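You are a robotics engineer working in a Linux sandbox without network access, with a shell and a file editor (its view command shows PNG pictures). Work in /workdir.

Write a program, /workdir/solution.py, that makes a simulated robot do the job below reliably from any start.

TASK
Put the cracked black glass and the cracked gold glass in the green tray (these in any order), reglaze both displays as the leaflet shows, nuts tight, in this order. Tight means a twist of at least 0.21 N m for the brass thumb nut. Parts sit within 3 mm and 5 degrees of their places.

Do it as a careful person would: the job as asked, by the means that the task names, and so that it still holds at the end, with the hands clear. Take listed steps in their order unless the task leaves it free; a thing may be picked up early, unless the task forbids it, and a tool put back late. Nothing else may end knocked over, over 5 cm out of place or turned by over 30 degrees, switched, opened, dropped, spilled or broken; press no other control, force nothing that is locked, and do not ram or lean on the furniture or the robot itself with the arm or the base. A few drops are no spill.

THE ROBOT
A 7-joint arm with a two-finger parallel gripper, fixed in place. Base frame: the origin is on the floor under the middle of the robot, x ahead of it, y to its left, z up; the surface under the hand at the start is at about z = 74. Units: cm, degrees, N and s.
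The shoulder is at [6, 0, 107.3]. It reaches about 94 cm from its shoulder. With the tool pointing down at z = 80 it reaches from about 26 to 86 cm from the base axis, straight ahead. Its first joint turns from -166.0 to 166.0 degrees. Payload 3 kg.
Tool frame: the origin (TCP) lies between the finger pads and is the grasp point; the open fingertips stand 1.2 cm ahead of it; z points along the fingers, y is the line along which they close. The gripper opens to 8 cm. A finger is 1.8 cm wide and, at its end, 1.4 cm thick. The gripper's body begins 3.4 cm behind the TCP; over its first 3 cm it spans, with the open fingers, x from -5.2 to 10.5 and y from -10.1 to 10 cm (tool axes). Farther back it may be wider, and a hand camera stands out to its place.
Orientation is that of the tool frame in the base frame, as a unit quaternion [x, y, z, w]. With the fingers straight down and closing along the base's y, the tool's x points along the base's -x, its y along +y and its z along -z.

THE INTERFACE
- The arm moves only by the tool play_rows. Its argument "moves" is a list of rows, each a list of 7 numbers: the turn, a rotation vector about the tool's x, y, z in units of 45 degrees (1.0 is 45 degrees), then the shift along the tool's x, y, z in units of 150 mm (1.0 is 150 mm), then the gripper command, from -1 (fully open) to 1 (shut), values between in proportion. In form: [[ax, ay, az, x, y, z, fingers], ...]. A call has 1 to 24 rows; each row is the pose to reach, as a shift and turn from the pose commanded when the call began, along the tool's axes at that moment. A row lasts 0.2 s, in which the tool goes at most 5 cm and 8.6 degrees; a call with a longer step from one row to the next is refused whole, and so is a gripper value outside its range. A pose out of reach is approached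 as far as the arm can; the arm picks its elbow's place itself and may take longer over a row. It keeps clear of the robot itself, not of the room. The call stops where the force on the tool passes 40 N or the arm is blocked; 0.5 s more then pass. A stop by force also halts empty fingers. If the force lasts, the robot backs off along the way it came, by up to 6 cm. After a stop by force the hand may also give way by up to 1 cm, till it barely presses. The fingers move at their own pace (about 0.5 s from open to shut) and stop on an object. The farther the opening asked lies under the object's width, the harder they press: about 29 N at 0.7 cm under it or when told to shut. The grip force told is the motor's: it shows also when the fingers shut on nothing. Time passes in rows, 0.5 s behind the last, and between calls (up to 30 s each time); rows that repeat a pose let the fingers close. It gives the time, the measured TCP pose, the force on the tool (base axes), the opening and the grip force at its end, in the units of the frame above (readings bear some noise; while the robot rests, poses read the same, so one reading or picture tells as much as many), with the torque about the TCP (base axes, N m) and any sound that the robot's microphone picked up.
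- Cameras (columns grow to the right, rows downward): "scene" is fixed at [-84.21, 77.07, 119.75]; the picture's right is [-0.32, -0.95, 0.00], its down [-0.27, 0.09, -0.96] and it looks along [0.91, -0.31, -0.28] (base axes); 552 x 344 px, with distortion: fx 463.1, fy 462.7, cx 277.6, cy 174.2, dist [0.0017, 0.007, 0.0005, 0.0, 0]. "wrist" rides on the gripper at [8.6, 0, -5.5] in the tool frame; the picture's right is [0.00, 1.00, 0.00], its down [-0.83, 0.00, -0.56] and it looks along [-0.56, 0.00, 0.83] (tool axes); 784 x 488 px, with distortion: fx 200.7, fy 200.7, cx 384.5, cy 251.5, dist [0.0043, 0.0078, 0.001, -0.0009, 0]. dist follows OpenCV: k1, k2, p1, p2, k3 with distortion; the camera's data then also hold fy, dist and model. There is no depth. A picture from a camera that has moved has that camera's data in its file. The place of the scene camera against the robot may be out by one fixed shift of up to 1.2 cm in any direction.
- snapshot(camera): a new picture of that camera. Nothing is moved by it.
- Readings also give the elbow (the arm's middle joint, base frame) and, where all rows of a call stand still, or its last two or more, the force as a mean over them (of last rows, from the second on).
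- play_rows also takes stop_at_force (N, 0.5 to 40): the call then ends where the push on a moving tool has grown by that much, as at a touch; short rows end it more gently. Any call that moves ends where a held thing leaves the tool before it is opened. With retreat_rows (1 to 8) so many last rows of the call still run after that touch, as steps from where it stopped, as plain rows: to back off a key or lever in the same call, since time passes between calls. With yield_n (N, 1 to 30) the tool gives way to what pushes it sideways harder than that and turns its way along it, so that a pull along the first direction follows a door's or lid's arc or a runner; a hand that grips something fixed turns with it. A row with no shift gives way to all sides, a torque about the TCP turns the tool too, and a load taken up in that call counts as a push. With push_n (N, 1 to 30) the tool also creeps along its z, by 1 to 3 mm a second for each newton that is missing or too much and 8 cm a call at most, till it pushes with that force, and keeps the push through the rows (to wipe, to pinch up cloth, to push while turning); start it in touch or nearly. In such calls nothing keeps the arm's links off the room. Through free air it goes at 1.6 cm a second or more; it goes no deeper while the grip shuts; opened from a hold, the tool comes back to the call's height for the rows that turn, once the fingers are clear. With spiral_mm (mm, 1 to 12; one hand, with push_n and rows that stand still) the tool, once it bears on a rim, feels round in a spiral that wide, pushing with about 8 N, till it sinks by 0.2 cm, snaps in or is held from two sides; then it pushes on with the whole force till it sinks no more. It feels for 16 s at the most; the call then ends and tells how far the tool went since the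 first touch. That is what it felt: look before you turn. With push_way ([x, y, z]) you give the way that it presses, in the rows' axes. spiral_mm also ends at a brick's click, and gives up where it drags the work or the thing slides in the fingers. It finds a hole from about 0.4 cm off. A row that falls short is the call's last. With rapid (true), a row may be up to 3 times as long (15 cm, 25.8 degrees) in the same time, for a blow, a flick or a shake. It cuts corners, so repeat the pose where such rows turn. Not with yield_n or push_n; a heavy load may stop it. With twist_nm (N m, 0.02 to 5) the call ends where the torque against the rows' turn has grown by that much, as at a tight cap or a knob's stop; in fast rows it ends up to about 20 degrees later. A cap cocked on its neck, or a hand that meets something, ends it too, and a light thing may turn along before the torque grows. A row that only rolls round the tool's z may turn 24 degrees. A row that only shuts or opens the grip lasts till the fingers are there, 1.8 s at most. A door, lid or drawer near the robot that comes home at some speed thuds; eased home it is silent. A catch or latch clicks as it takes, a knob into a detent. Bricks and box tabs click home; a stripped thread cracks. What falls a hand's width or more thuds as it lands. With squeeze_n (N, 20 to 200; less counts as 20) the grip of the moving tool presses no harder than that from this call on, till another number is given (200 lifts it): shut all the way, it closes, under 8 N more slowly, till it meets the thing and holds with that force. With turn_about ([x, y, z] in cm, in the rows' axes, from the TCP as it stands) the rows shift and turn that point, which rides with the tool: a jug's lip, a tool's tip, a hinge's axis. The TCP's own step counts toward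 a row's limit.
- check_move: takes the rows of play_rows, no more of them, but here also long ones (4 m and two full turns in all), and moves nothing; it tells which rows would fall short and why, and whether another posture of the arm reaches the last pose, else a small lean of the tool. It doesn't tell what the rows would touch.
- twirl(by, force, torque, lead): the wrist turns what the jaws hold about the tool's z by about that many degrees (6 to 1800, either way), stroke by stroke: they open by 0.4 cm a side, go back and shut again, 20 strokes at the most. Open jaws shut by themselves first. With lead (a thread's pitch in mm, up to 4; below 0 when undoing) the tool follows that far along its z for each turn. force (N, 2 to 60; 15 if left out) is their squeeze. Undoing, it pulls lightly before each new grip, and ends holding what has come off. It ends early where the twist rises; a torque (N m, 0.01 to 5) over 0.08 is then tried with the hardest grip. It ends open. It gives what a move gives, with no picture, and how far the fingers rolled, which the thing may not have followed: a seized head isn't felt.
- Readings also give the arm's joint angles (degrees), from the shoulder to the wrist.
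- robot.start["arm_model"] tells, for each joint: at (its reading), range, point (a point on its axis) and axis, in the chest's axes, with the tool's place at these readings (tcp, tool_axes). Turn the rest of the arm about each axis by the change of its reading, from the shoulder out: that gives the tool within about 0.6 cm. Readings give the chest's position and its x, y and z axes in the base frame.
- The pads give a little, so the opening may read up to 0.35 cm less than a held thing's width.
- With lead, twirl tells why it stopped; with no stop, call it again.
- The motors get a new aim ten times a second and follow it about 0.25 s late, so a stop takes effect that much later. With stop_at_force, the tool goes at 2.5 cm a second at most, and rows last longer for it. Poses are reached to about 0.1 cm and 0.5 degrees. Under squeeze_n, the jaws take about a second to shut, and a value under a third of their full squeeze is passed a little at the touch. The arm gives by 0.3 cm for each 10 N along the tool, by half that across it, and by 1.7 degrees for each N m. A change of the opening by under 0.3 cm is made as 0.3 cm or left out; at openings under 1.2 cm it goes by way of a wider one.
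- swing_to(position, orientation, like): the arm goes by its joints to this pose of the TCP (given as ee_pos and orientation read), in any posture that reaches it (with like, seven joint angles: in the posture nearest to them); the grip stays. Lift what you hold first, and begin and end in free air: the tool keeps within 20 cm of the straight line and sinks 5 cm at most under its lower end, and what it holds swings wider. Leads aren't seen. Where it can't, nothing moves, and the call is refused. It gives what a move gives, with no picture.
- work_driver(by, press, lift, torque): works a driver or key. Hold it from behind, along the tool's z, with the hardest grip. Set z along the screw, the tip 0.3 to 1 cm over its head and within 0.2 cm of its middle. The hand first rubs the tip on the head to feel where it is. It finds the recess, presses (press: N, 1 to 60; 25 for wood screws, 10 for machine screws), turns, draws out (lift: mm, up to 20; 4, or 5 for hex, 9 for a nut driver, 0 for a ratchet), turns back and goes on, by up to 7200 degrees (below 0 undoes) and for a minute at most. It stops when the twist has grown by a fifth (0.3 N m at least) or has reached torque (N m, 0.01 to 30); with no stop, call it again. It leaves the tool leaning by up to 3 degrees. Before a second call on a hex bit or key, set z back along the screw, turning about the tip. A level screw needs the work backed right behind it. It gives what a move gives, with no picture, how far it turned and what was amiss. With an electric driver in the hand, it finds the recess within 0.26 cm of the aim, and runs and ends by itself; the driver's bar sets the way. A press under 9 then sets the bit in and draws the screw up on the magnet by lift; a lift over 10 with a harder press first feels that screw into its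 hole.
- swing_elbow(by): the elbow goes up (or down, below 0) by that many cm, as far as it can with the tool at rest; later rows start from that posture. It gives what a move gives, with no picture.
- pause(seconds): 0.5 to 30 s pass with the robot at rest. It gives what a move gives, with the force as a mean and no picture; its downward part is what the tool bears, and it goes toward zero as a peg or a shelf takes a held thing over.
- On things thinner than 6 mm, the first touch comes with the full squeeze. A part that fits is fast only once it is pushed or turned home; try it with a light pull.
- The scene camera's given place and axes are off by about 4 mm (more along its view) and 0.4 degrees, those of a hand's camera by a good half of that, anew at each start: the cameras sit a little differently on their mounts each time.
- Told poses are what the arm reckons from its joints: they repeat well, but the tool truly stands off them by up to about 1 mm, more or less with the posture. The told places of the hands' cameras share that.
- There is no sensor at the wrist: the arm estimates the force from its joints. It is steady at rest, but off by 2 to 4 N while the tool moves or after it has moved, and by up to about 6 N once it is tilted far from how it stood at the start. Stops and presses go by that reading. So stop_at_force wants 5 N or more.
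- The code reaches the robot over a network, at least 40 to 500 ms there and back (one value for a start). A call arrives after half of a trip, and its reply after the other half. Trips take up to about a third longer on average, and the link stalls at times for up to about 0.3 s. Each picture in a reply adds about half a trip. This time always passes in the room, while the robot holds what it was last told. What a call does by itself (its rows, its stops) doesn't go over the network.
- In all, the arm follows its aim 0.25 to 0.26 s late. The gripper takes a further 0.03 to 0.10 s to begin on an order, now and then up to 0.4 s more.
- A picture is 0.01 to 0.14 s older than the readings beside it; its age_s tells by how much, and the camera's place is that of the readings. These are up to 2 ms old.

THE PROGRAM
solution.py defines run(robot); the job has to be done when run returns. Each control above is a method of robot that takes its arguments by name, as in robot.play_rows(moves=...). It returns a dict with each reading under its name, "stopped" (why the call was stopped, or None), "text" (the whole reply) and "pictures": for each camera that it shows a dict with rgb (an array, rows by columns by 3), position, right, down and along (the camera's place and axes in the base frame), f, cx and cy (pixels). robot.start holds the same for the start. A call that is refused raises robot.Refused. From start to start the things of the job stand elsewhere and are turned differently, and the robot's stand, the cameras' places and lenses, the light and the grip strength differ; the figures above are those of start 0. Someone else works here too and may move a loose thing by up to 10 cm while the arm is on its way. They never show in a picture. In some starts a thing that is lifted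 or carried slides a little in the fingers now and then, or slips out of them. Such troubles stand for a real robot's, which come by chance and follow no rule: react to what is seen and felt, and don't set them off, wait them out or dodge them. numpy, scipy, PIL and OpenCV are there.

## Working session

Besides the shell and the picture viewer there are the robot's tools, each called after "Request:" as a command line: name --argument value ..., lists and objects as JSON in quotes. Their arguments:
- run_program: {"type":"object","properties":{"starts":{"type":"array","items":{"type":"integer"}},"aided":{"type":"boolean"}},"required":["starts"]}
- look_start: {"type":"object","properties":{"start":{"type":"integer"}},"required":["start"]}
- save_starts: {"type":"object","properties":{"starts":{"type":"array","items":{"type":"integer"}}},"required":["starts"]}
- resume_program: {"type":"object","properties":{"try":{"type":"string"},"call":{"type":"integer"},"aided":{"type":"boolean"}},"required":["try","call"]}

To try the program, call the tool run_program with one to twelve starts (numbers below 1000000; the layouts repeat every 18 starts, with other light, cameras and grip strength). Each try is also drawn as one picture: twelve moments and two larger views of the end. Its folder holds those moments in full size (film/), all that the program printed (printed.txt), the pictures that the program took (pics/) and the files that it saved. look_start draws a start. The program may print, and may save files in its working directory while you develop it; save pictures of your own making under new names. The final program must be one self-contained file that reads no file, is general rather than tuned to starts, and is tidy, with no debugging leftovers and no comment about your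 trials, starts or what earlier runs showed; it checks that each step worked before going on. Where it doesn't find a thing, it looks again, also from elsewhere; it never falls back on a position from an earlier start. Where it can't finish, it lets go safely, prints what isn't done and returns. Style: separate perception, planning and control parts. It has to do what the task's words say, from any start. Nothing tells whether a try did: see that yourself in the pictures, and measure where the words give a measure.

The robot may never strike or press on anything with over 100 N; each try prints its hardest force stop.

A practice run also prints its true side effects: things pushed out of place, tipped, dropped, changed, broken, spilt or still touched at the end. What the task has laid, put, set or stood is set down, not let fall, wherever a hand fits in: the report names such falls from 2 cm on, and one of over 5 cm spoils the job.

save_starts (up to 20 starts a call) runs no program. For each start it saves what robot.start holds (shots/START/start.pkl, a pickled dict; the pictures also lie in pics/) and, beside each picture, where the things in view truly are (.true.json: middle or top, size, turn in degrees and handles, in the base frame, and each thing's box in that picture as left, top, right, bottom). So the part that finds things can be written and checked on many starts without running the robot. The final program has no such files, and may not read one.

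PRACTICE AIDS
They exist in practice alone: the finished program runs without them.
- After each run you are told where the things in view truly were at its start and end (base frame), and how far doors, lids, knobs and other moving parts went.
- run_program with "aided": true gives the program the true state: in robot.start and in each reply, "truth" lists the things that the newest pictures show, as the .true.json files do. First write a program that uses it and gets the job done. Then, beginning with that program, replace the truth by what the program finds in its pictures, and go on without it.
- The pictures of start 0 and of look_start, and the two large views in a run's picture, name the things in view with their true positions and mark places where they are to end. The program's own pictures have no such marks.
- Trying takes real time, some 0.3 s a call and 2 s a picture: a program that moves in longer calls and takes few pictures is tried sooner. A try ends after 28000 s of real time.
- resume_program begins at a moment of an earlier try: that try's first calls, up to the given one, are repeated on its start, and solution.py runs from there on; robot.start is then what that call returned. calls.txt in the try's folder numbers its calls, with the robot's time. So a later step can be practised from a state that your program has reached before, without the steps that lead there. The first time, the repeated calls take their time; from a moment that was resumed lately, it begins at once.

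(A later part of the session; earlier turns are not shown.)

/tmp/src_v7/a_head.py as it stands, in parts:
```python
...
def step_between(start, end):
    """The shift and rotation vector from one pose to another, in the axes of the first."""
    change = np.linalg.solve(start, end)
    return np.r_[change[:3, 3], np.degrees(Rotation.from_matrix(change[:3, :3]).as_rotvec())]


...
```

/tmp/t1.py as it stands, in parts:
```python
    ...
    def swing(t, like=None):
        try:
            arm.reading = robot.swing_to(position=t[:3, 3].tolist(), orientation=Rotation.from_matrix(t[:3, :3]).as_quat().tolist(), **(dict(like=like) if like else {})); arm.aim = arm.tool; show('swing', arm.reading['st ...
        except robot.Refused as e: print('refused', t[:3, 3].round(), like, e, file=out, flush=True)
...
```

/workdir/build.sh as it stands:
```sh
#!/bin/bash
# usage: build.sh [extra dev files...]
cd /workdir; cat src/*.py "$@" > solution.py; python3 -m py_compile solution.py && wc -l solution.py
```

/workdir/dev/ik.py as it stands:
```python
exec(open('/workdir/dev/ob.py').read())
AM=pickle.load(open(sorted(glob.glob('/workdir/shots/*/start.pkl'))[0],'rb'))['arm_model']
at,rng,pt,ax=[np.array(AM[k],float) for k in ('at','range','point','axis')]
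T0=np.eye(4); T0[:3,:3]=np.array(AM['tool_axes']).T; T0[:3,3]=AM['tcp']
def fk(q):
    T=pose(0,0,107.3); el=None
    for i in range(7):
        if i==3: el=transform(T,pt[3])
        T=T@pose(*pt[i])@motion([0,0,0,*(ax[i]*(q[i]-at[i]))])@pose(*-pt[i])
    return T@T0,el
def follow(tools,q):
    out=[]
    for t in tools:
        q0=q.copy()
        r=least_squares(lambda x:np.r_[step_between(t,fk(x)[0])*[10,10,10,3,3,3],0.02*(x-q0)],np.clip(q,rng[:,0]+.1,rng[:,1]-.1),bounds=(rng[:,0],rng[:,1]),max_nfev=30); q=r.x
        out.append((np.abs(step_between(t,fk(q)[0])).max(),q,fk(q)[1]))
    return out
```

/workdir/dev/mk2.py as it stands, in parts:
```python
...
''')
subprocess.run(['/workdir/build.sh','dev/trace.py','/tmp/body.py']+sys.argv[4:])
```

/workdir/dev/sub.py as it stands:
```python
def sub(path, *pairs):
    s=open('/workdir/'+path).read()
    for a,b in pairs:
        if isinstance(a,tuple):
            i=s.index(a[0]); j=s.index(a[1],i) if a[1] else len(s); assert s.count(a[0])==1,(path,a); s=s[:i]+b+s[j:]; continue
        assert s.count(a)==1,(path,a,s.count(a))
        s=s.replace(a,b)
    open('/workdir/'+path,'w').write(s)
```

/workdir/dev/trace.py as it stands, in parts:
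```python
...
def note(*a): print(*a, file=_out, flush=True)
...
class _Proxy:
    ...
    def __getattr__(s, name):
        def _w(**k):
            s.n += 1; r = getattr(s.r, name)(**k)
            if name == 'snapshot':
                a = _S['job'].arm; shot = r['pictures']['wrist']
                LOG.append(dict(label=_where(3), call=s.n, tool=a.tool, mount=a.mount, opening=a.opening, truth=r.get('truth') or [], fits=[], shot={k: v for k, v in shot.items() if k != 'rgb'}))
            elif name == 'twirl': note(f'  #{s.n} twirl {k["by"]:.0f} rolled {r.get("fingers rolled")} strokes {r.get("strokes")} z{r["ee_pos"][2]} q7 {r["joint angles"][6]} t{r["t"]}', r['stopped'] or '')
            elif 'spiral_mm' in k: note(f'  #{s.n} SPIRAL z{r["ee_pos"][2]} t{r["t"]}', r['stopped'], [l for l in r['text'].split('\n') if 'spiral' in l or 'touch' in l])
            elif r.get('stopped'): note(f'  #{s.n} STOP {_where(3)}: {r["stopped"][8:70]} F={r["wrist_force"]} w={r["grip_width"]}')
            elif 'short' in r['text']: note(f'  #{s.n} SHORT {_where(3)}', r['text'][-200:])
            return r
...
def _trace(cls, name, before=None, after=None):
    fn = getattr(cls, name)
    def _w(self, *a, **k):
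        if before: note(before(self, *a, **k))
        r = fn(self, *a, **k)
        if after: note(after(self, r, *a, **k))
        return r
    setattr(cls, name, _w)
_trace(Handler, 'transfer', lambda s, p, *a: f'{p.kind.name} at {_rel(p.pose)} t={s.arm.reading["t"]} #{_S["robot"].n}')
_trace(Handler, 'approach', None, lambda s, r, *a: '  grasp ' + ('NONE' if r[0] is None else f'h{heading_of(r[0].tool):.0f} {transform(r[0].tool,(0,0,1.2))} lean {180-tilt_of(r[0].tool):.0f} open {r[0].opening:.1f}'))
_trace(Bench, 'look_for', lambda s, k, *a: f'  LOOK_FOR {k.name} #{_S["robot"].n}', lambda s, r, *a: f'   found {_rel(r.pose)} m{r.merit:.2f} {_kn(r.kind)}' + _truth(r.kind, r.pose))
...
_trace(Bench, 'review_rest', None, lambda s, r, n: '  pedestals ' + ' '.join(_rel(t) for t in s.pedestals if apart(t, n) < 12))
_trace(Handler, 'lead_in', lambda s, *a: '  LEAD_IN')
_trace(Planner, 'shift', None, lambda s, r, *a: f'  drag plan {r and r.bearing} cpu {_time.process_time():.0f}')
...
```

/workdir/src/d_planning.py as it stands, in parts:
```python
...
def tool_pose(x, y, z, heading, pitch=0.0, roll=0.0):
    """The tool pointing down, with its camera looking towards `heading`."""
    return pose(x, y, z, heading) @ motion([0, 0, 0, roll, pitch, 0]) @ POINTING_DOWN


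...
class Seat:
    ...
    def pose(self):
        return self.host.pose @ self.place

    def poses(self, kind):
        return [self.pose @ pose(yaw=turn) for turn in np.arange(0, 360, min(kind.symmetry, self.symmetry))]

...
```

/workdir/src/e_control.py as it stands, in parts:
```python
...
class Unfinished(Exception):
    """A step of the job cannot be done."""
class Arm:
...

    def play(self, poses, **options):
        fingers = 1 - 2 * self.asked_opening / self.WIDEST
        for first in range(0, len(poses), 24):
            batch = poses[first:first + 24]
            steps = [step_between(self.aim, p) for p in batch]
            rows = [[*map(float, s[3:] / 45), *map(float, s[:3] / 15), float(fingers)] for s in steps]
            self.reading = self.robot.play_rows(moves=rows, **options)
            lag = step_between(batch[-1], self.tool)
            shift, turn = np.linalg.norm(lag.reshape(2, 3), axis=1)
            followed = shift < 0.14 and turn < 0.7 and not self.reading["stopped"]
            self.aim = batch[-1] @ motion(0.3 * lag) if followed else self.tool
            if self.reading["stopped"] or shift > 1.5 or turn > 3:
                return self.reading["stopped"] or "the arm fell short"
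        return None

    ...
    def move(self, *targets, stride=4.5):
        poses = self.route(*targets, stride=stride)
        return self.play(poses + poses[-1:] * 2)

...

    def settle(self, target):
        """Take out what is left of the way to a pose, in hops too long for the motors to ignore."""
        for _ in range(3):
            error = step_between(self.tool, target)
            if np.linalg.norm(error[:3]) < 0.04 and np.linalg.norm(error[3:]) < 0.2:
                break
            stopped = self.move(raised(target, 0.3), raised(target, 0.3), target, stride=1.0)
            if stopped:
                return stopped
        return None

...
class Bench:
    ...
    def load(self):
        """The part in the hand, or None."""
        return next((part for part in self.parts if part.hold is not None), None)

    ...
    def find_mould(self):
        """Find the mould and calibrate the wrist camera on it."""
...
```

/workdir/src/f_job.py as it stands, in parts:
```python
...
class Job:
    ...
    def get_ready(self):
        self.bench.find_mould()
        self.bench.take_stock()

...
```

```bash
cd /workdir; python3 - <<'E'
exec(open('dev/sub.py').read())
sub('src/e_control.py',
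('''    def play(self, poses, **options):
        fingers = 1 - 2 * self.asked_opening / self.WIDEST
        for first in range(0, len(poses), 24):
            batch = poses[first:first + 24]
            steps = [step_between(self.aim, p) for p in batch]
            rows = [[*map(float, s[3:] / 45), *map(float, s[:3] / 15), float(fingers)] for s in steps]
            self.reading = self.robot.play_rows(moves=rows, **options)
''','''    def rows(self, poses):
        fingers = 1 - 2 * self.asked_opening / self.WIDEST
        steps = [step_between(self.aim, p) for p in poses]
        return [[*map(float, s[3:] / 45), *map(float, s[:3] / 15), float(fingers)] for s in steps]

    def play(self, poses, **options):
        for first in range(0, len(poses), 24):
            batch = poses[first:first + 24]
            self.reading = self.robot.play_rows(moves=self.rows(batch), **options)
'''),
('''    def settle(self, target):
''','''    def swing(self, target):
        """Go to a pose by the joints, ending with the elbow up; returns whether the robot found a way."""
        try:
            self.reading = self.robot.swing_to(
                position=target[:3, 3].tolist(), orientation=Rotation.from_matrix(target[:3, :3]).as_quat().tolist(),
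                like=[float(self.kinematics.bearing(target)), -10, 0, 125, 0, 60, 0])
        except self.robot.Refused:
            return False
        self.aim = self.tool
        return True

    def unhook(self):
        """If the arm is caught behind the mast of its stand, back away and swing round inside the mast."""
        shoulder, bearing = self.kinematics.shoulder, self.kinematics.bearing(self.tool)
        forward = pose(*shoulder, -bearing / 2) @ pose(*-shoulder) @ self.tool
        if "robot's body" not in self.robot.check_move(moves=self.rows([forward]))["text"]:
            return
        for back in np.copysign((15, 30, 45, 60), bearing):
            self.move(pose(*shoulder, bearing + back) @ tool_pose(45, 0, 9, -45))
            if self.swing(pose(*shoulder, np.copysign(30, bearing)) @ tool_pose(25, 0, 28, 0)):
                return
        raise Unfinished("the arm is caught behind its stand")

    def settle(self, target):
'''))
sub('src/f_job.py',("        self.bench.find_mould()\n","        self.arm.unhook()\n        self.bench.find_mould()\n"))
E
python3 - <<'E'
exec(open('/workdir/dev/ik.py').read())
R=[]
for f in glob.glob('/workdir/shots/*/start.pkl'):
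    s=pickle.load(open(f,'rb')); n=int(f.split('/')[-2]); p=np.array(s['ee_pos']); R.append((n%18,n,round(np.degrees(np.arctan2(p[1],p[0]-6))),p.round().tolist(),np.round(s['joint angles'][:3]).tolist()))
for r in sorted(R):
    if abs(r[2])>70: print(*r)
print(len(R))
E
```

```text
0 0 74 [20.0, 48.0, 108.0] [74.0, -8.0, 0.0]
0 918 107 [-7.0, 43.0, 101.0] [70.0, -16.0, 36.0]
1 1 76 [19.0, 52.0, 108.0] [76.0, -2.0, 0.0]
2 2 76 [19.0, 51.0, 106.0] [76.0, -3.0, 0.0]
2 902 86 [10.0, 50.0, 108.0] [70.0, -8.0, 15.0]
3 3 77 [15.0, 39.0, 104.0] [76.0, -25.0, 2.0]
4 904 75 [17.0, 39.0, 99.0] [74.0, -18.0, 0.0]
6 6 89 [7.0, 41.0, 108.0] [69.0, -24.0, 18.0]
7 907 71 [18.0, 34.0, 101.0] [70.0, -30.0, 1.0]
8 8 91 [6.0, 45.0, 102.0] [62.0, -15.0, 28.0]
8 908 77 [18.0, 52.0, 100.0] [76.0, 3.0, 1.0]
16 700 118 [-13.0, 35.0, 109.0] [56.0, -47.0, 52.0]
17 917 81 [12.0, 37.0, 105.0] [79.0, -30.0, 2.0]
38
```

Request:
save_starts --starts '[1800,1818,1836,1854,1872,1816,1834,1852,1870,1888,1808,1826,1844,1862,1806,1824,1842,1802,1820,1838]'

```text
shots/1800: start.pkl, pics/000_scene.true.json, pics/000_wrist.true.json
shots/1818: start.pkl, pics/000_scene.true.json, pics/000_wrist.true.json
shots/1836: start.pkl, pics/000_scene.true.json, pics/000_wrist.true.json
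shots/1854: start.pkl, pics/000_scene.true.json, pics/000_wrist.true.json
shots/1872: start.pkl, pics/000_scene.true.json, pics/000_wrist.true.json
shots/1816: start.pkl, pics/000_scene.true.json, pics/000_wrist.true.json
shots/1834: start.pkl, pics/000_scene.true.json, pics/000_wrist.true.json
shots/1852: start.pkl, pics/000_scene.true.json, pics/000_wrist.true.json
shots/1870: start.pkl, pics/000_scene.true.json, pics/000_wrist.true.json
shots/1888: start.pkl, pics/000_scene.true.json, pics/000_wrist.true.json
shots/1808: start.pkl, pics/000_scene.true.json, pics/000_wrist.true.json
shots/1826: start.pkl, pics/000_scene.true.json, pics/000_wrist.true.json
shots/1844: start.pkl, pics/000_scene.true.json, pics/000_wrist.true.json
shots/1862: start.pkl, pics/000_scene.true.json, pics/000_wrist.true.json
shots/1806: start.pkl, pics/000_scene.true.json, pics/000_wrist.true.json
shots/1824: start.pkl, pics/000_scene.true.json, pics/000_wrist.true.json
shots/1842: start.pkl, pics/000_scene.true.json, pics/000_wrist.true.json
shots/1802: start.pkl, pics/000_scene.true.json, pics/000_wrist.true.json
shots/1820: start.pkl, pics/000_scene.true.json, pics/000_wrist.true.json
shots/1838: start.pkl, pics/000_scene.true.json, pics/000_wrist.true.json
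```

Request:
save_starts --starts '[1890,1908,1926,1944,1962,1906,1924,1942,1960,1978,1880,1898,1916,1934,1860,1878,1896,1817,1835,1853]'

```text
shots/1890: start.pkl, pics/000_scene.true.json, pics/000_wrist.true.json
shots/1908: start.pkl, pics/000_scene.true.json, pics/000_wrist.true.json
shots/1926: start.pkl, pics/000_scene.true.json, pics/000_wrist.true.json
shots/1944: start.pkl, pics/000_scene.true.json, pics/000_wrist.true.json
shots/1962: start.pkl, pics/000_scene.true.json, pics/000_wrist.true.json
shots/1906: start.pkl, pics/000_scene.true.json, pics/000_wrist.true.json
shots/1924: start.pkl, pics/000_scene.true.json, pics/000_wrist.true.json
shots/1942: start.pkl, pics/000_scene.true.json, pics/000_wrist.true.json
shots/1960: start.pkl, pics/000_scene.true.json, pics/000_wrist.true.json
shots/1978: start.pkl, pics/000_scene.true.json, pics/000_wrist.true.json
shots/1880: start.pkl, pics/000_scene.true.json, pics/000_wrist.true.json
shots/1898: start.pkl, pics/000_scene.true.json, pics/000_wrist.true.json
shots/1916: start.pkl, pics/000_scene.true.json, pics/000_wrist.true.json
shots/1934: start.pkl, pics/000_scene.true.json, pics/000_wrist.true.json
shots/1860: start.pkl, pics/000_scene.true.json, pics/000_wrist.true.json
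shots/1878: start.pkl, pics/000_scene.true.json, pics/000_wrist.true.json
shots/1896: start.pkl, pics/000_scene.true.json, pics/000_wrist.true.json
shots/1817: start.pkl, pics/000_scene.true.json, pics/000_wrist.true.json
shots/1835: start.pkl, pics/000_scene.true.json, pics/000_wrist.true.json
shots/1853: start.pkl, pics/000_scene.true.json, pics/000_wrist.true.json
```

```bash
cd /workdir; python3 - <<'E'
exec(open('/workdir/dev/ik.py').read())
R=[]
for f in glob.glob('/workdir/shots/*/start.pkl'):
    s=pickle.load(open(f,'rb')); n=int(f.split('/')[-2]); p=np.array(s['ee_pos']); R.append((round(np.degrees(np.arctan2(p[1],p[0]-6))),n%18,n,p.round().tolist(),np.round(s['joint angles'][:3]).tolist(),np.round(s['elbow']).tolist()))
for r in sorted(R):
    if abs(r[0])>88: print(*r)
print(len(R),min(R)[:3])
E
```

```text
89 2 1838 [7.0, 42.0, 109.0] [69.0, -25.0, 18.0] [1.0, -5.0, 139.0]
89 6 6 [7.0, 41.0, 108.0] [69.0, -24.0, 18.0] [2.0, -5.0, 139.0]
89 8 1826 [7.0, 47.0, 105.0] [65.0, -12.0, 23.0] [4.0, 2.0, 140.0]
91 8 8 [6.0, 45.0, 102.0] [62.0, -15.0, 28.0] [2.0, 1.0, 140.0]
92 6 1896 [4.0, 46.0, 99.0] [56.0, -10.0, 36.0] [3.0, 4.0, 140.0]
102 0 1962 [-3.0, 41.0, 101.0] [61.0, -23.0, 40.0] [-2.0, -3.0, 139.0]
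102 6 1878 [-4.0, 47.0, 107.0] [56.0, -15.0, 44.0] [-0.0, 1.0, 139.0]
103 8 1880 [-4.0, 44.0, 101.0] [56.0, -18.0, 46.0] [-1.0, -0.0, 139.0]
104 6 1824 [-6.0, 50.0, 107.0] [39.0, -11.0, 63.0] [-0.0, 4.0, 139.0]
105 8 1898 [-5.0, 42.0, 106.0] [74.0, -22.0, 30.0] [1.0, -4.0, 139.0]
106 16 1888 [-6.0, 41.0, 100.0] [74.0, -18.0, 32.0] [1.0, -2.0, 140.0]
107 0 918 [-7.0, 43.0, 101.0] [70.0, -16.0, 36.0] [1.0, -0.0, 139.0]
108 16 1852 [-12.0, 55.0, 102.0] [121.0, 7.0, -13.0] [1.0, 11.0, 138.0]
113 8 1808 [-12.0, 42.0, 106.0] [99.0, -16.0, 13.0] [4.0, -1.0, 140.0]
113 8 1934 [-14.0, 49.0, 102.0] [111.0, 1.0, 1.0] [3.0, 8.0, 139.0]
115 6 1806 [-14.0, 45.0, 99.0] [70.0, -5.0, 44.0] [2.0, 5.0, 139.0]
117 16 1816 [-18.0, 46.0, 105.0] [96.0, -5.0, 22.0] [3.0, 5.0, 139.0]
118 16 700 [-13.0, 35.0, 109.0] [56.0, -47.0, 52.0] [-11.0, -13.0, 132.0]
78 (-20, 13, 913)
```

```bash
cd /workdir; python3 - <<'E'
exec(open('dev/sub.py').read())
sub('dev/trace.py',("_trace(Handler, 'lead_in'","_trace(Arm, 'swing', None, lambda s, r, t: f'  SWING {r} {s.reading[\"joint angles\"]}')\n_trace(Handler, 'lead_in'"),
("            elif name == 'twirl':","            elif name == 'check_move': note('  check_move', r['text'][:150])\n            elif name == 'twirl':"),
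("t={s.arm.reading[\"t\"]} #{_S[\"robot\"].n}')\n_trace(Handler, 'approach'","t={s.arm.reading[\"t\"]} #{_S[\"robot\"].n} q3={s.arm.reading[\"joint angles\"][2]}')\n_trace(Handler, 'approach'"))
E
./build.sh dev/trace.py
```

```text
2022 solution.py
```

Request:
run_program --starts '[700,1824,1806,1816,1852,1808,1880,1878,1962,1898]'

```text
start 700: the program ran to its end; ended at 1310 s after 697 calls; force stops 0; side effects: none; picture: runs/089_start700/film.png
truly, at the start (base frame, cm): cracked black glass middle [9.5, 57.2, 76.8], turned -50.0 degrees; scrap top [25.1, 69.7, 74.4], turned -43.0 degrees; cracked gold glass middle [15.4, 50.1, 76.8], turned -50.0 degrees; bare display middle [8.3, 56.2, 76.6], turned -50.0 degrees; new white glass middle [40.8, 21.0, 76.6], turned -31.0 degrees; orange press pad middle [-0.4, 61.9, 76.7], turned -36.0 degrees; black guide bar middle [49.5, 56.4, 74.7], turned 109.0 degrees; bare display middle [14.2, 49.1, 76.6], turned -50.0 degrees; new white glass middle [48.7, 16.3, 76.6], turned -31.0 degrees; orange press pad middle [9.3, 75.3, 76.7], turned -71.0 degrees; black guide bar middle [28.9, 32.3, 74.7], turned 140.0 degrees; clear press plate middle [61.4, 31.6, 75.7], turned -45.0 degrees; brass thumb nut middle [57.0, 13.2, 74.7], turned -40.0 degrees; brass thumb nut middle [52.6, 9.0, 74.7], turned 116.0 degrees; press pad rest middle [-0.4, 61.9, 75.2], turned -36.0 degrees
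truly, at the end (base frame, cm): cracked black glass middle [24.0, 70.9, 74.7], turned -44.0 degrees; scrap top [25.1, 69.7, 74.4], turned -43.0 degrees; cracked gold glass middle [26.4, 68.7, 74.5], turned -43.0 degrees; bare display middle [32.7, 47.3, 76.7], turned -45.0 degrees; new white glass middle [32.7, 47.4, 76.9], turned -45.0 degrees; orange press pad middle [38.6, 41.3, 77.2], turned -46.0 degrees; black guide bar middle [40.2, 48.9, 76.7], turned -45.0 degrees; new white glass middle [38.6, 41.4, 76.9], turned -45.0 degrees; orange press pad middle [32.7, 47.4, 77.2], turned -45.0 degrees; black guide bar middle [31.1, 39.8, 76.7], turned 135.0 degrees; clear press plate middle [35.6, 44.3, 79.2], turned -45.0 degrees; brass thumb nut middle [28.7, 51.3, 79.0], turned 53.0 degrees; brass thumb nut middle [42.5, 37.3, 79.0], turned -173.0 degrees; bonding mould middle [35.6, 44.3, 76.8], turned -45.0 degrees; new glass rest middle [44.7, 18.6, 75.2], turned -31.0 degrees; display rest middle [11.2, 52.6, 75.2], turned -50.0 degrees
Both displays are reglazed and the nuts are tight.

start 1824: the program ran to its end; ended at 1468 s after 690 calls; force stops 0; side effects: none; picture: runs/089_start1824/film.png
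truly, at the start (base frame, cm): cracked black glass middle [11.0, 55.9, 76.8], turned -50.0 degrees; scrap top [26.5, 68.5, 74.4], turned -127.0 degrees; cracked gold glass middle [16.9, 48.9, 76.8], turned -50.0 degrees; bare display middle [9.8, 54.8, 76.6], turned -50.0 degrees; new white glass middle [44.2, 21.3, 76.6], turned -49.0 degrees; orange press pad middle [3.0, 65.0, 76.7], turned -17.0 degrees; black guide bar middle [50.0, 52.4, 74.7], turned 154.0 degrees; bare display middle [15.7, 47.8, 76.6], turned -50.0 degrees; new white glass middle [50.3, 14.4, 76.6], turned -49.0 degrees; orange press pad middle [16.8, 83.3, 76.7], turned -32.0 degrees; black guide bar middle [23.6, 33.7, 74.7], turned 138.0 degrees; clear press plate middle [59.4, 31.7, 75.7], turned -45.0 degrees; brass thumb nut middle [56.3, 11.1, 74.7], turned -49.0 degrees; brass thumb nut middle [73.4, 49.0, 74.7], turned 163.0 degrees; press pad rest middle [3.0, 65.0, 75.2], turned -17.0 degrees; display rest middle [12.7, 51.3, 75.2], turned -50.0 degrees
truly, at the end (base frame, cm): cracked black glass middle [25.6, 67.4, 74.7], turned 53.0 degrees; scrap top [26.5, 68.5, 74.4], turned -127.0 degrees; cracked gold glass middle [27.4, 69.8, 74.5], turned 53.0 degrees; new white glass middle [32.7, 47.2, 76.9], turned -45.0 degrees; orange press pad middle [38.6, 41.3, 77.2], turned -45.0 degrees; black guide bar middle [40.2, 48.8, 76.7], turned -45.0 degrees; new white glass middle [38.6, 41.3, 76.9], turned -45.0 degrees; orange press pad middle [32.6, 47.3, 77.2], turned 134.0 degrees; black guide bar middle [31.1, 39.8, 76.7], turned 135.0 degrees; clear press plate middle [35.7, 44.3, 79.2], turned -45.0 degrees; brass thumb nut middle [42.6, 37.3, 79.0], turned 6.0 degrees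; brass thumb nut middle [28.7, 51.2, 79.0], turned 133.0 degrees; bonding mould middle [35.6, 44.3, 76.8], turned -45.0 degrees; new glass rest middle [47.2, 17.9, 75.2], turned -49.0 degrees; display rest middle [12.7, 51.3, 75.2], turned -50.0 degrees; leaflet middle [55.9, 72.4, 87.3], turned -42.0 degrees
Both displays are reglazed and the nuts are tight.

start 1806: the program ran to its end; ended at 1379 s after 702 calls; force stops 0; side effects: none; picture: runs/089_start1806/film.png
truly, at the start (base frame, cm): cracked black glass middle [11.0, 55.9, 76.8], turned -50.0 degrees; scrap top [26.5, 68.5, 74.4], turned -127.0 degrees; cracked gold glass middle [17.0, 48.9, 76.8], turned -50.0 degrees; bare display middle [9.8, 54.8, 76.6], turned -50.0 degrees; new white glass middle [44.2, 21.3, 76.6], turned -49.0 degrees; orange press pad middle [3.0, 65.0, 76.7], turned -17.0 degrees; black guide bar middle [50.0, 52.4, 74.7], turned 154.0 degrees; bare display middle [15.7, 47.8, 76.6], turned -50.0 degrees; new white glass middle [50.3, 14.4, 76.6], turned -49.0 degrees; orange press pad middle [16.8, 83.3, 76.7], turned -32.0 degrees; black guide bar middle [23.6, 33.6, 74.7], turned 138.0 degrees; clear press plate middle [59.4, 31.7, 75.7], turned -45.0 degrees; brass thumb nut middle [56.3, 11.1, 74.7], turned -49.0 degrees; brass thumb nut middle [73.4, 49.0, 74.7], turned 163.0 degrees; press pad rest middle [3.0, 65.0, 75.2], turned -17.0 degrees; display rest middle [12.8, 51.3, 75.2], turned -50.0 degrees
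truly, at the end (base frame, cm): cracked black glass middle [25.6, 67.4, 74.7], turned 53.0 degrees; scrap top [26.5, 68.5, 74.4], turned -127.0 degrees; cracked gold glass middle [27.5, 69.8, 74.5], turned 53.0 degrees; new white glass middle [32.7, 47.2, 76.9], turned -45.0 degrees; orange press pad middle [38.7, 41.3, 77.2], turned -46.0 degrees; black guide bar middle [40.2, 48.7, 76.7], turned -45.0 degrees; new white glass middle [38.6, 41.3, 76.9], turned -45.0 degrees; orange press pad middle [32.7, 47.2, 77.2], turned 135.0 degrees; black guide bar middle [31.1, 39.7, 76.7], turned 135.0 degrees; clear press plate middle [35.6, 44.2, 79.2], turned -45.0 degrees; brass thumb nut middle [42.6, 37.3, 79.0], turned 11.0 degrees; brass thumb nut middle [28.7, 51.2, 79.0], turned 114.0 degrees; bonding mould middle [35.6, 44.3, 76.8], turned -45.0 degrees; new glass rest middle [47.2, 17.9, 75.2], turned -49.0 degrees; display rest middle [12.8, 51.3, 75.2], turned -50.0 degrees; leaflet middle [55.9, 72.4, 87.3], turned -42.0 degrees
Both displays are reglazed and the nuts are tight.

start 1816: the program ran to its end; ended at 1260 s after 699 calls; force stops 0; side effects: none; picture: runs/089_start1816/film.png
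truly, at the start (base frame, cm): cracked black glass middle [9.5, 57.2, 76.8], turned -50.0 degrees; scrap top [25.2, 69.7, 74.4], turned -43.0 degrees; cracked gold glass middle [15.4, 50.1, 76.8], turned -50.0 degrees; bare display middle [8.3, 56.2, 76.6], turned -50.0 degrees; new white glass middle [40.8, 21.0, 76.6], turned -31.0 degrees; orange press pad middle [-0.4, 61.9, 76.7], turned -36.0 degrees; black guide bar middle [49.5, 56.3, 74.7], turned 109.0 degrees; bare display middle [14.2, 49.1, 76.6], turned -50.0 degrees; new white glass middle [48.7, 16.3, 76.6], turned -31.0 degrees; orange press pad middle [9.3, 75.3, 76.7], turned -71.0 degrees; black guide bar middle [28.9, 32.3, 74.7], turned 140.0 degrees; clear press plate middle [61.4, 31.6, 75.7], turned -45.0 degrees; brass thumb nut middle [57.0, 13.2, 74.7], turned -40.0 degrees; brass thumb nut middle [52.6, 9.0, 74.7], turned 116.0 degrees; press pad rest middle [-0.4, 61.9, 75.2], turned -36.0 degrees; display rest middle [11.3, 52.6, 75.2], turned -50.0 degrees
truly, at the end (base frame, cm): cracked black glass middle [24.0, 70.8, 74.7], turned -43.0 degrees; scrap top [25.2, 69.7, 74.4], turned -43.0 degrees; cracked gold glass middle [26.3, 68.7, 74.5], turned -43.0 degrees; bare display middle [32.6, 47.2, 76.7], turned -45.0 degrees; new white glass middle [32.7, 47.3, 76.9], turned -45.0 degrees; orange press pad middle [38.6, 41.3, 77.2], turned -46.0 degrees; black guide bar middle [40.2, 48.8, 76.7], turned -45.0 degrees; bare display middle [38.6, 41.3, 76.7], turned -45.0 degrees; new white glass middle [38.6, 41.4, 76.9], turned -45.0 degrees; orange press pad middle [32.6, 47.3, 77.2], turned -46.0 degrees; black guide bar middle [31.0, 39.8, 76.7], turned 135.0 degrees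; clear press plate middle [35.7, 44.2, 79.2], turned -45.0 degrees; brass thumb nut middle [28.7, 51.2, 79.0], turned 53.0 degrees; brass thumb nut middle [42.5, 37.3, 79.0], turned -162.0 degrees; bonding mould middle [35.6, 44.3, 76.8], turned -45.0 degrees; new glass rest middle [44.7, 18.6, 75.2], turned -31.0 degrees
Both displays are reglazed and the nuts are tight.

start 1852: the program ran to its end; ended at 1352 s after 688 calls; force stops 0; side effects: none; picture: runs/089_start1852/film.png
truly, at the start (base frame, cm): cracked black glass middle [9.5, 57.2, 76.8], turned -50.0 degrees; scrap top [25.2, 69.7, 74.4], turned -43.0 degrees; cracked gold glass middle [15.4, 50.1, 76.8], turned -50.0 degrees; bare display middle [8.3, 56.2, 76.6], turned -50.0 degrees; new white glass middle [40.8, 21.0, 76.6], turned -31.0 degrees; orange press pad middle [-0.4, 61.9, 76.7], turned -36.0 degrees; black guide bar middle [49.5, 56.3, 74.7], turned 109.0 degrees; bare display middle [14.2, 49.1, 76.6], turned -50.0 degrees; new white glass middle [48.7, 16.3, 76.6], turned -31.0 degrees; orange press pad middle [9.3, 75.3, 76.7], turned -71.0 degrees; black guide bar middle [28.9, 32.3, 74.7], turned 140.0 degrees; clear press plate middle [61.4, 31.6, 75.7], turned -45.0 degrees; brass thumb nut middle [57.0, 13.2, 74.7], turned -40.0 degrees; press pad rest middle [-0.4, 61.9, 75.2], turned -36.0 degrees; display rest middle [11.3, 52.6, 75.2], turned -50.0 degrees; press pad rest middle [9.3, 75.3, 75.2], turned -71.0 degrees
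truly, at the end (base frame, cm): cracked black glass middle [24.1, 70.7, 74.7], turned -43.0 degrees; scrap top [25.2, 69.7, 74.4], turned -43.0 degrees; cracked gold glass middle [26.3, 68.7, 74.5], turned -43.0 degrees; new white glass middle [32.6, 47.2, 76.9], turned -45.0 degrees; orange press pad middle [38.6, 41.3, 77.2], turned -45.0 degrees; black guide bar middle [40.0, 48.8, 76.7], turned -45.0 degrees; new white glass middle [38.6, 41.3, 76.9], turned -45.0 degrees; orange press pad middle [32.6, 47.2, 77.2], turned -45.0 degrees; black guide bar middle [31.1, 39.7, 76.7], turned 135.0 degrees; clear press plate middle [35.6, 44.3, 79.2], turned -45.0 degrees; brass thumb nut middle [28.6, 51.1, 79.0], turned 51.0 degrees; brass thumb nut middle [42.5, 37.4, 79.0], turned -173.0 degrees; bonding mould middle [35.6, 44.2, 76.8], turned -45.0 degrees; new glass rest middle [44.7, 18.6, 75.2], turned -31.0 degrees; display rest middle [11.3, 52.6, 75.2], turned -50.0 degrees; leaflet middle [57.9, 72.1, 87.3], turned -45.0 degrees
Both displays are reglazed and the nuts are tight.

start 1808: the program ran to its end; ended at 1368 s after 681 calls; force stops 0; side effects: none; picture: runs/089_start1808/film.png
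truly, at the start (base frame, cm): cracked black glass middle [12.9, 54.8, 76.8], turned -39.0 degrees; scrap top [28.1, 63.6, 74.4], turned -45.0 degrees; cracked gold glass middle [20.0, 49.0, 76.8], turned -39.0 degrees; bare display middle [11.9, 53.6, 76.6], turned -39.0 degrees; new white glass middle [47.6, 22.8, 76.6], turned -49.0 degrees; orange press pad middle [2.0, 61.7, 76.7], turned -60.0 degrees; black guide bar middle [47.6, 56.6, 74.7], turned 176.0 degrees; bare display middle [19.0, 47.7, 76.6], turned -39.0 degrees; new white glass middle [53.6, 15.8, 76.6], turned -49.0 degrees; orange press pad middle [21.7, 77.9, 76.7], turned -54.0 degrees; black guide bar middle [25.3, 31.7, 74.7], turned -36.0 degrees; clear press plate middle [69.9, 32.2, 75.7], turned -55.0 degrees; brass thumb nut middle [60.6, 12.0, 74.7], turned -22.0 degrees; brass thumb nut middle [38.8, 17.2, 74.7], turned -44.0 degrees; press pad rest middle [2.0, 61.7, 75.2], turned -60.0 degrees; display rest middle [15.5, 50.6, 75.2], turned -39.0 degrees
truly, at the end (base frame, cm): cracked black glass middle [26.8, 64.6, 74.7], turned -45.0 degrees; scrap top [28.1, 63.6, 74.4], turned -45.0 degrees; cracked gold glass middle [29.0, 62.5, 74.5], turned -45.0 degrees; new white glass middle [36.2, 43.7, 76.9], turned -45.0 degrees; orange press pad middle [36.2, 43.7, 77.2], turned -45.0 degrees; black guide bar middle [43.7, 45.2, 76.7], turned -45.0 degrees; bare display middle [42.1, 37.8, 76.7], turned -45.0 degrees; new white glass middle [42.1, 37.7, 76.9], turned -45.0 degrees; orange press pad middle [42.0, 37.7, 77.2], turned 135.0 degrees; black guide bar middle [34.6, 36.2, 76.7], turned 134.0 degrees; clear press plate middle [39.1, 40.7, 79.2], turned -45.0 degrees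; brass thumb nut middle [46.0, 33.8, 79.0], turned 32.0 degrees; brass thumb nut middle [32.2, 47.7, 79.0], turned -65.0 degrees; bonding mould middle [39.1, 40.7, 76.8], turned -45.0 degrees; display rest middle [16.0, 50.3, 75.2], turned -41.0 degrees; green tray middle [28.1, 63.6, 75.2], turned -45.0 degrees
The bare display has slipped from the fingers.
Both displays are reglazed and the nuts are tight.

start 1880: the program ran to its end; ended at 1297 s after 680 calls; force stops 0; side effects: none; picture: runs/089_start1880/film.png
truly, at the start (base frame, cm): cracked black glass middle [12.9, 54.8, 76.8], turned -39.0 degrees; scrap top [28.1, 63.6, 74.4], turned -45.0 degrees; cracked gold glass middle [20.0, 49.0, 76.8], turned -39.0 degrees; bare display middle [11.9, 53.6, 76.6], turned -39.0 degrees; new white glass middle [47.6, 22.8, 76.6], turned -49.0 degrees; orange press pad middle [2.0, 61.7, 76.7], turned -60.0 degrees; black guide bar middle [47.6, 56.6, 74.7], turned 176.0 degrees; bare display middle [19.0, 47.7, 76.6], turned -39.0 degrees; new white glass middle [53.6, 15.8, 76.6], turned -49.0 degrees; orange press pad middle [21.7, 77.9, 76.7], turned -54.0 degrees; black guide bar middle [25.3, 31.7, 74.7], turned -36.0 degrees; clear press plate middle [69.9, 32.2, 75.7], turned -55.0 degrees; brass thumb nut middle [60.6, 12.0, 74.7], turned -22.0 degrees; brass thumb nut middle [38.8, 17.2, 74.7], turned -44.0 degrees; press pad rest middle [2.0, 61.7, 75.2], turned -60.0 degrees; display rest middle [15.5, 50.6, 75.2], turned -39.0 degrees
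truly, at the end (base frame, cm): cracked black glass middle [26.9, 64.6, 74.7], turned -45.0 degrees; scrap top [28.1, 63.6, 74.4], turned -45.0 degrees; cracked gold glass middle [29.1, 62.5, 74.5], turned -46.0 degrees; new white glass middle [36.2, 43.6, 76.9], turned -45.0 degrees; orange press pad middle [36.2, 43.7, 77.2], turned -45.0 degrees; black guide bar middle [43.7, 45.2, 76.7], turned -45.0 degrees; new white glass middle [42.2, 37.7, 76.9], turned -45.0 degrees; orange press pad middle [42.2, 37.7, 77.2], turned 135.0 degrees; black guide bar middle [34.7, 36.2, 76.7], turned 135.0 degrees; clear press plate middle [39.2, 40.7, 79.2], turned -45.0 degrees; brass thumb nut middle [46.1, 33.8, 79.0], turned 61.0 degrees; brass thumb nut middle [32.2, 47.6, 79.0], turned -51.0 degrees; bonding mould middle [39.2, 40.7, 76.8], turned -45.0 degrees; new glass rest middle [50.6, 19.3, 75.2], turned -49.0 degrees; leaflet middle [64.2, 65.7, 87.3], turned -45.0 degrees; display rest middle [15.5, 50.6, 75.2], turned -39.0 degrees
Both displays are reglazed and the nuts are tight.

start 1878: the program ran to its end; ended at 1565 s after 793 calls; force stops 0; side effects: none; picture: runs/089_start1878/film.png
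truly, at the start (base frame, cm): cracked black glass middle [11.0, 55.9, 76.8], turned -50.0 degrees; scrap top [26.5, 68.5, 74.4], turned -127.0 degrees; cracked gold glass middle [17.0, 48.9, 76.8], turned -50.0 degrees; bare display middle [9.8, 54.8, 76.6], turned -50.0 degrees; new white glass middle [44.2, 21.3, 76.6], turned -49.0 degrees; orange press pad middle [3.0, 65.0, 76.7], turned -17.0 degrees; black guide bar middle [50.0, 52.4, 74.7], turned 154.0 degrees; bare display middle [15.7, 47.8, 76.6], turned -50.0 degrees; new white glass middle [50.3, 14.4, 76.6], turned -49.0 degrees; orange press pad middle [16.8, 83.3, 76.7], turned -32.0 degrees; black guide bar middle [23.6, 33.6, 74.7], turned 138.0 degrees; clear press plate middle [59.4, 31.7, 75.7], turned -45.0 degrees; brass thumb nut middle [56.3, 11.1, 74.7], turned -49.0 degrees; brass thumb nut middle [73.4, 49.0, 74.7], turned 163.0 degrees; display rest middle [12.8, 51.3, 75.2], turned -50.0 degrees; press pad rest middle [3.0, 65.0, 75.2], turned -17.0 degrees
truly, at the end (base frame, cm): cracked black glass middle [25.6, 67.3, 74.7], turned 53.0 degrees; scrap top [26.5, 68.5, 74.4], turned -127.0 degrees; cracked gold glass middle [27.5, 69.7, 74.5], turned 52.0 degrees; new white glass middle [32.7, 47.2, 76.9], turned -45.0 degrees; orange press pad middle [38.5, 41.3, 77.2], turned -44.0 degrees; black guide bar middle [40.1, 48.8, 76.7], turned -45.0 degrees; new white glass middle [38.6, 41.3, 76.9], turned -45.0 degrees; orange press pad middle [32.6, 47.1, 77.2], turned 135.0 degrees; black guide bar middle [31.1, 39.7, 76.7], turned 135.0 degrees; clear press plate middle [35.6, 44.2, 79.2], turned -45.0 degrees; brass thumb nut middle [42.5, 37.3, 79.0], turned 20.0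 degrees; brass thumb nut middle [28.6, 51.1, 79.0], turned 43.0 degrees; bonding mould middle [35.6, 44.2, 76.8], turned -45.0 degrees; new glass rest middle [47.2, 17.9, 75.2], turned -49.0 degrees; display rest middle [12.8, 51.3, 75.2], turned -50.0 degrees; leaflet middle [55.9, 72.4, 87.3], turned -42.0 degrees
The brass thumb nut has slipped from the fingers.
Both displays are reglazed and the nuts are tight.

start 1962: the program ran to its end; ended at 1214 s after 614 calls; force stops 0; side effects: none; picture: runs/089_start1962/film.png
truly, at the start (base frame, cm): cracked black glass middle [14.1, 47.9, 76.8], turned -59.0 degrees; scrap top [30.2, 59.8, 74.4], turned 132.0 degrees; cracked gold glass middle [18.8, 40.0, 76.8], turned -59.0 degrees; bare display middle [12.7, 47.1, 76.6], turned -59.0 degrees; new white glass middle [45.7, 15.6, 76.6], turned -53.0 degrees; orange press pad middle [6.8, 56.6, 76.7], turned -20.0 degrees; black guide bar middle [54.4, 40.2, 74.7], turned -30.0 degrees; bare display middle [17.4, 39.2, 76.6], turned -59.0 degrees; new white glass middle [51.3, 8.3, 76.6], turned -53.0 degrees; orange press pad middle [18.6, 67.9, 76.7], turned -56.0 degrees; black guide bar middle [28.2, 21.6, 74.7], turned -55.0 degrees; clear press plate middle [69.1, 22.5, 75.7], turned -36.0 degrees; brass thumb nut middle [65.1, 8.4, 74.7], turned 166.0 degrees; brass thumb nut middle [57.6, -3.7, 74.7], turned 20.0 degrees; display rest middle [15.1, 43.1, 75.2], turned -59.0 degrees; press pad rest middle [6.8, 56.6, 75.2], turned -20.0 degrees
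truly, at the end (base frame, cm): cracked black glass middle [31.2, 58.6, 74.7], turned -48.0 degrees; scrap top [30.2, 59.8, 74.4], turned 132.0 degrees; cracked gold glass middle [29.1, 60.8, 74.5], turned -48.0 degrees; new white glass middle [36.1, 36.7, 76.9], turned -45.0 degrees; orange press pad middle [42.1, 30.7, 77.2], turned -45.0 degrees; black guide bar middle [43.6, 38.2, 76.7], turned -45.0 degrees; new white glass middle [42.1, 30.7, 76.9], turned -45.0 degrees; orange press pad middle [36.2, 36.6, 77.2], turned -45.0 degrees; black guide bar middle [34.6, 29.1, 76.7], turned 135.0 degrees; clear press plate middle [39.1, 33.5, 79.2], turned -45.0 degrees; brass thumb nut middle [32.2, 40.6, 79.0], turned -96.0 degrees; brass thumb nut middle [46.0, 26.7, 79.0], turned 77.0 degrees; bonding mould middle [39.1, 33.7, 76.8], turned -45.0 degrees; new glass rest middle [48.5, 12.0, 75.2], turned -53.0 degrees; leaflet middle [63.4, 59.2, 87.3], turned -44.0 degrees; display rest middle [15.1, 43.1, 75.2], turned -59.0 degrees
Both displays are reglazed and the nuts are tight.

start 1898: the program ran to its end; ended at 1273 s after 692 calls; force stops 0; side effects: none; picture: runs/089_start1898/film.png
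truly, at the start (base frame, cm): cracked black glass middle [12.9, 54.8, 76.8], turned -39.0 degrees; scrap top [28.1, 63.6, 74.4], turned -45.0 degrees; cracked gold glass middle [20.0, 49.0, 76.8], turned -39.0 degrees; bare display middle [11.9, 53.6, 76.6], turned -39.0 degrees; new white glass middle [47.6, 22.8, 76.6], turned -49.0 degrees; orange press pad middle [2.0, 61.7, 76.7], turned -60.0 degrees; black guide bar middle [47.6, 56.6, 74.7], turned 176.0 degrees; bare display middle [19.0, 47.7, 76.6], turned -39.0 degrees; new white glass middle [53.6, 15.8, 76.6], turned -49.0 degrees; orange press pad middle [21.7, 77.9, 76.7], turned -54.0 degrees; black guide bar middle [25.3, 31.7, 74.7], turned -36.0 degrees; clear press plate middle [69.9, 32.2, 75.7], turned -55.0 degrees; brass thumb nut middle [60.6, 12.0, 74.7], turned -22.0 degrees; brass thumb nut middle [38.8, 17.2, 74.7], turned -44.0 degrees; press pad rest middle [2.0, 61.7, 75.2], turned -60.0 degrees; display rest middle [15.5, 50.6, 75.2], turned -39.0 degrees
truly, at the end (base frame, cm): cracked black glass middle [27.0, 64.7, 74.7], turned -45.0 degrees; scrap top [28.1, 63.6, 74.4], turned -45.0 degrees; cracked gold glass middle [29.1, 62.6, 74.5], turned -45.0 degrees; new white glass middle [36.2, 43.6, 76.9], turned -45.0 degrees; orange press pad middle [36.1, 43.8, 77.2], turned -45.0 degrees; black guide bar middle [43.7, 45.3, 76.7], turned -45.0 degrees; new white glass middle [42.0, 37.8, 76.9], turned -45.0 degrees; orange press pad middle [42.1, 37.8, 77.2], turned 135.0 degrees; black guide bar middle [34.6, 36.2, 76.7], turned 135.0 degrees; clear press plate middle [39.2, 40.7, 79.2], turned -45.0 degrees; brass thumb nut middle [46.1, 33.8, 79.0], turned 32.0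 degrees; brass thumb nut middle [32.2, 47.6, 79.0], turned -82.0 degrees; bonding mould middle [39.1, 40.7, 76.8], turned -45.0 degrees; green tray middle [28.1, 63.6, 75.2], turned -45.0 degrees; display rest middle [15.5, 50.6, 75.2], turned -39.0 degrees; press pad rest middle [21.6, 77.9, 75.2], turned -54.0 degrees
Both displays are reglazed and the nuts are tight.
```

```bash
cd /workdir; for d in runs/089_*; do echo "== $d $(grep -h 'check_move\|SWING' $d/trace.txt | cut -c1-90 | tr '\n' ' ')"; grep -h 'SHORT\|blocked\|HAS_MOVED\|LOOK_FOR\|SHOVE\|TURN_OVER\|NONE' $d/trace.txt | cut -c1-160 | head -8; echo "   gaps: $(grep ' gap ' $d/trace.txt | awk '{print $3}' | tr '\n' ' ') | $(grep RESISTS $d/trace.txt | awk '{print substr($2,1,1)}' | tr -d '\n') | q3 $(grep -o 'q3=.*' $d/trace.txt | cut -c4- | sed -n '1p;5p;12p' | tr '\n' ' ')"; done
```

```text
== runs/089_start1806   check_move every row is in reach 
   gaps: 0.82 0.49 0.78 0.47 0.49 0.14 0.48 0.13 0.14 0.11 0.18 0.12 0.08 -0.00 0.11 0.07 0.00 0.02 0.04 0.02 0.02 -0.03  | FFFFTTT | q3 11.5 14.8 19.1 
== runs/089_start1808   check_move every row is in reach 
  LOOK_FOR bare display #91
   gaps: 0.78 0.43 0.76 0.42 0.46 0.18 0.46 0.12 0.11 0.08 0.18 0.13 0.05 0.02 0.10 0.03 -0.04 -0.04 -0.07 -0.03  | FFFTTT | q3 -12.9 -8.2 -10.6 
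== runs/089_start1816   check_move every row is in reach 
  LOOK_FOR black guide bar #215
   gaps: 0.77 0.45 0.74 0.42 0.47 0.13 0.45 0.12 0.11 0.09 0.16 0.10 0.05 0.01 0.09 0.04 0.01 -0.03  | FFTTT | q3 -3.0 -1.8 -9.2 
== runs/089_start1824   check_move every row is in reach 
   gaps: 0.73 0.45 0.74 0.42 0.43 0.12 0.44 0.13 0.13 0.10 0.14 0.09 0.08 -0.00 0.07 0.02 0.00 -0.03 -0.00 -0.02 -0.03 -0.01  | FFFFTTT | q3 32.0 32.9 41.4 
== runs/089_start1852   check_move every row is in reach 
  HAS_MOVED bonding mould
   gaps: 0.75 0.49 0.73 0.42 0.42 0.16 0.44 0.13 0.12 0.07 0.14 0.09 0.03 -0.03 0.07 0.01 -0.05 -0.04 -0.02 -0.03 -0.01 -0.05  | FFFFTTT | q3 -20.1 -19.8 -35.8 
== runs/089_start1878   check_move every row is in reach 
  LOOK_FOR brass thumb nut #334
  TURN_OVER #352 FLIPPED_NUT (22.27 -10.24 0.50 y86.0 t0.0,0.0)
  LOOK_FOR brass thumb nut #383
   gaps: 0.70 0.44 0.74 0.40 0.42 0.15 0.41 0.14 0.14 0.05 0.14 0.10 0.05 -0.01 0.05 0.02 -0.00 -0.04 0.02 -0.07 -0.07 -0.05  | FFFFTTT | q3 22.8 23.8 31.1 
== runs/089_start1880   check_move every row is in reach 
   gaps: 0.72 0.43 0.73 0.43 0.42 0.12 0.43 0.10 0.09 0.07 0.17 0.02 0.03 -0.00 0.06 -0.00 -0.01 -0.03 -0.05 -0.01 -0.03 -0.04  | FFFFTTT | q3 22.8 20.3 21.7 
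== runs/089_start1898   check_move every row is in reach 
   gaps: 0.72 0.48 0.74 0.43 0.44 0.10 0.45 0.08 0.14 0.06 0.13 0.14 0.05 -0.02 0.04 0.03 0.01 0.01 -0.01 0.01  | FFFTTT | q3 7.8 8.1 13.1 
== runs/089_start1962   check_move every row is in reach 
   gaps: 0.77 0.46 0.77 0.44 0.47 0.11 0.44 0.12 0.13 0.09 0.15 0.09 0.04 0.02 0.05 0.02 -0.04 0.02  | FFTTT | q3 19.2 17.7 24.8 
== runs/089_start700   check_move would fall short: row 1 (row 1: the arm would meet the robot's body; short by   SWING False [74.4, -31.8, 47.8, 124.8, 23.4, 79.1, 25.0]   SWING True [29.2, -46.2, 0.2, 116.2, 0.4, 110.0, -0.6] 
   gaps: 0.78 0.45 0.77 0.46 0.45 0.15 0.44 0.12 0.14 0.08 0.13 0.09 0.06 -0.01 0.04 0.01 0.00 -0.03 -0.00 0.01 0.02 -0.03  | FFFFTTT | q3 24.3 22.9 21.0 
```

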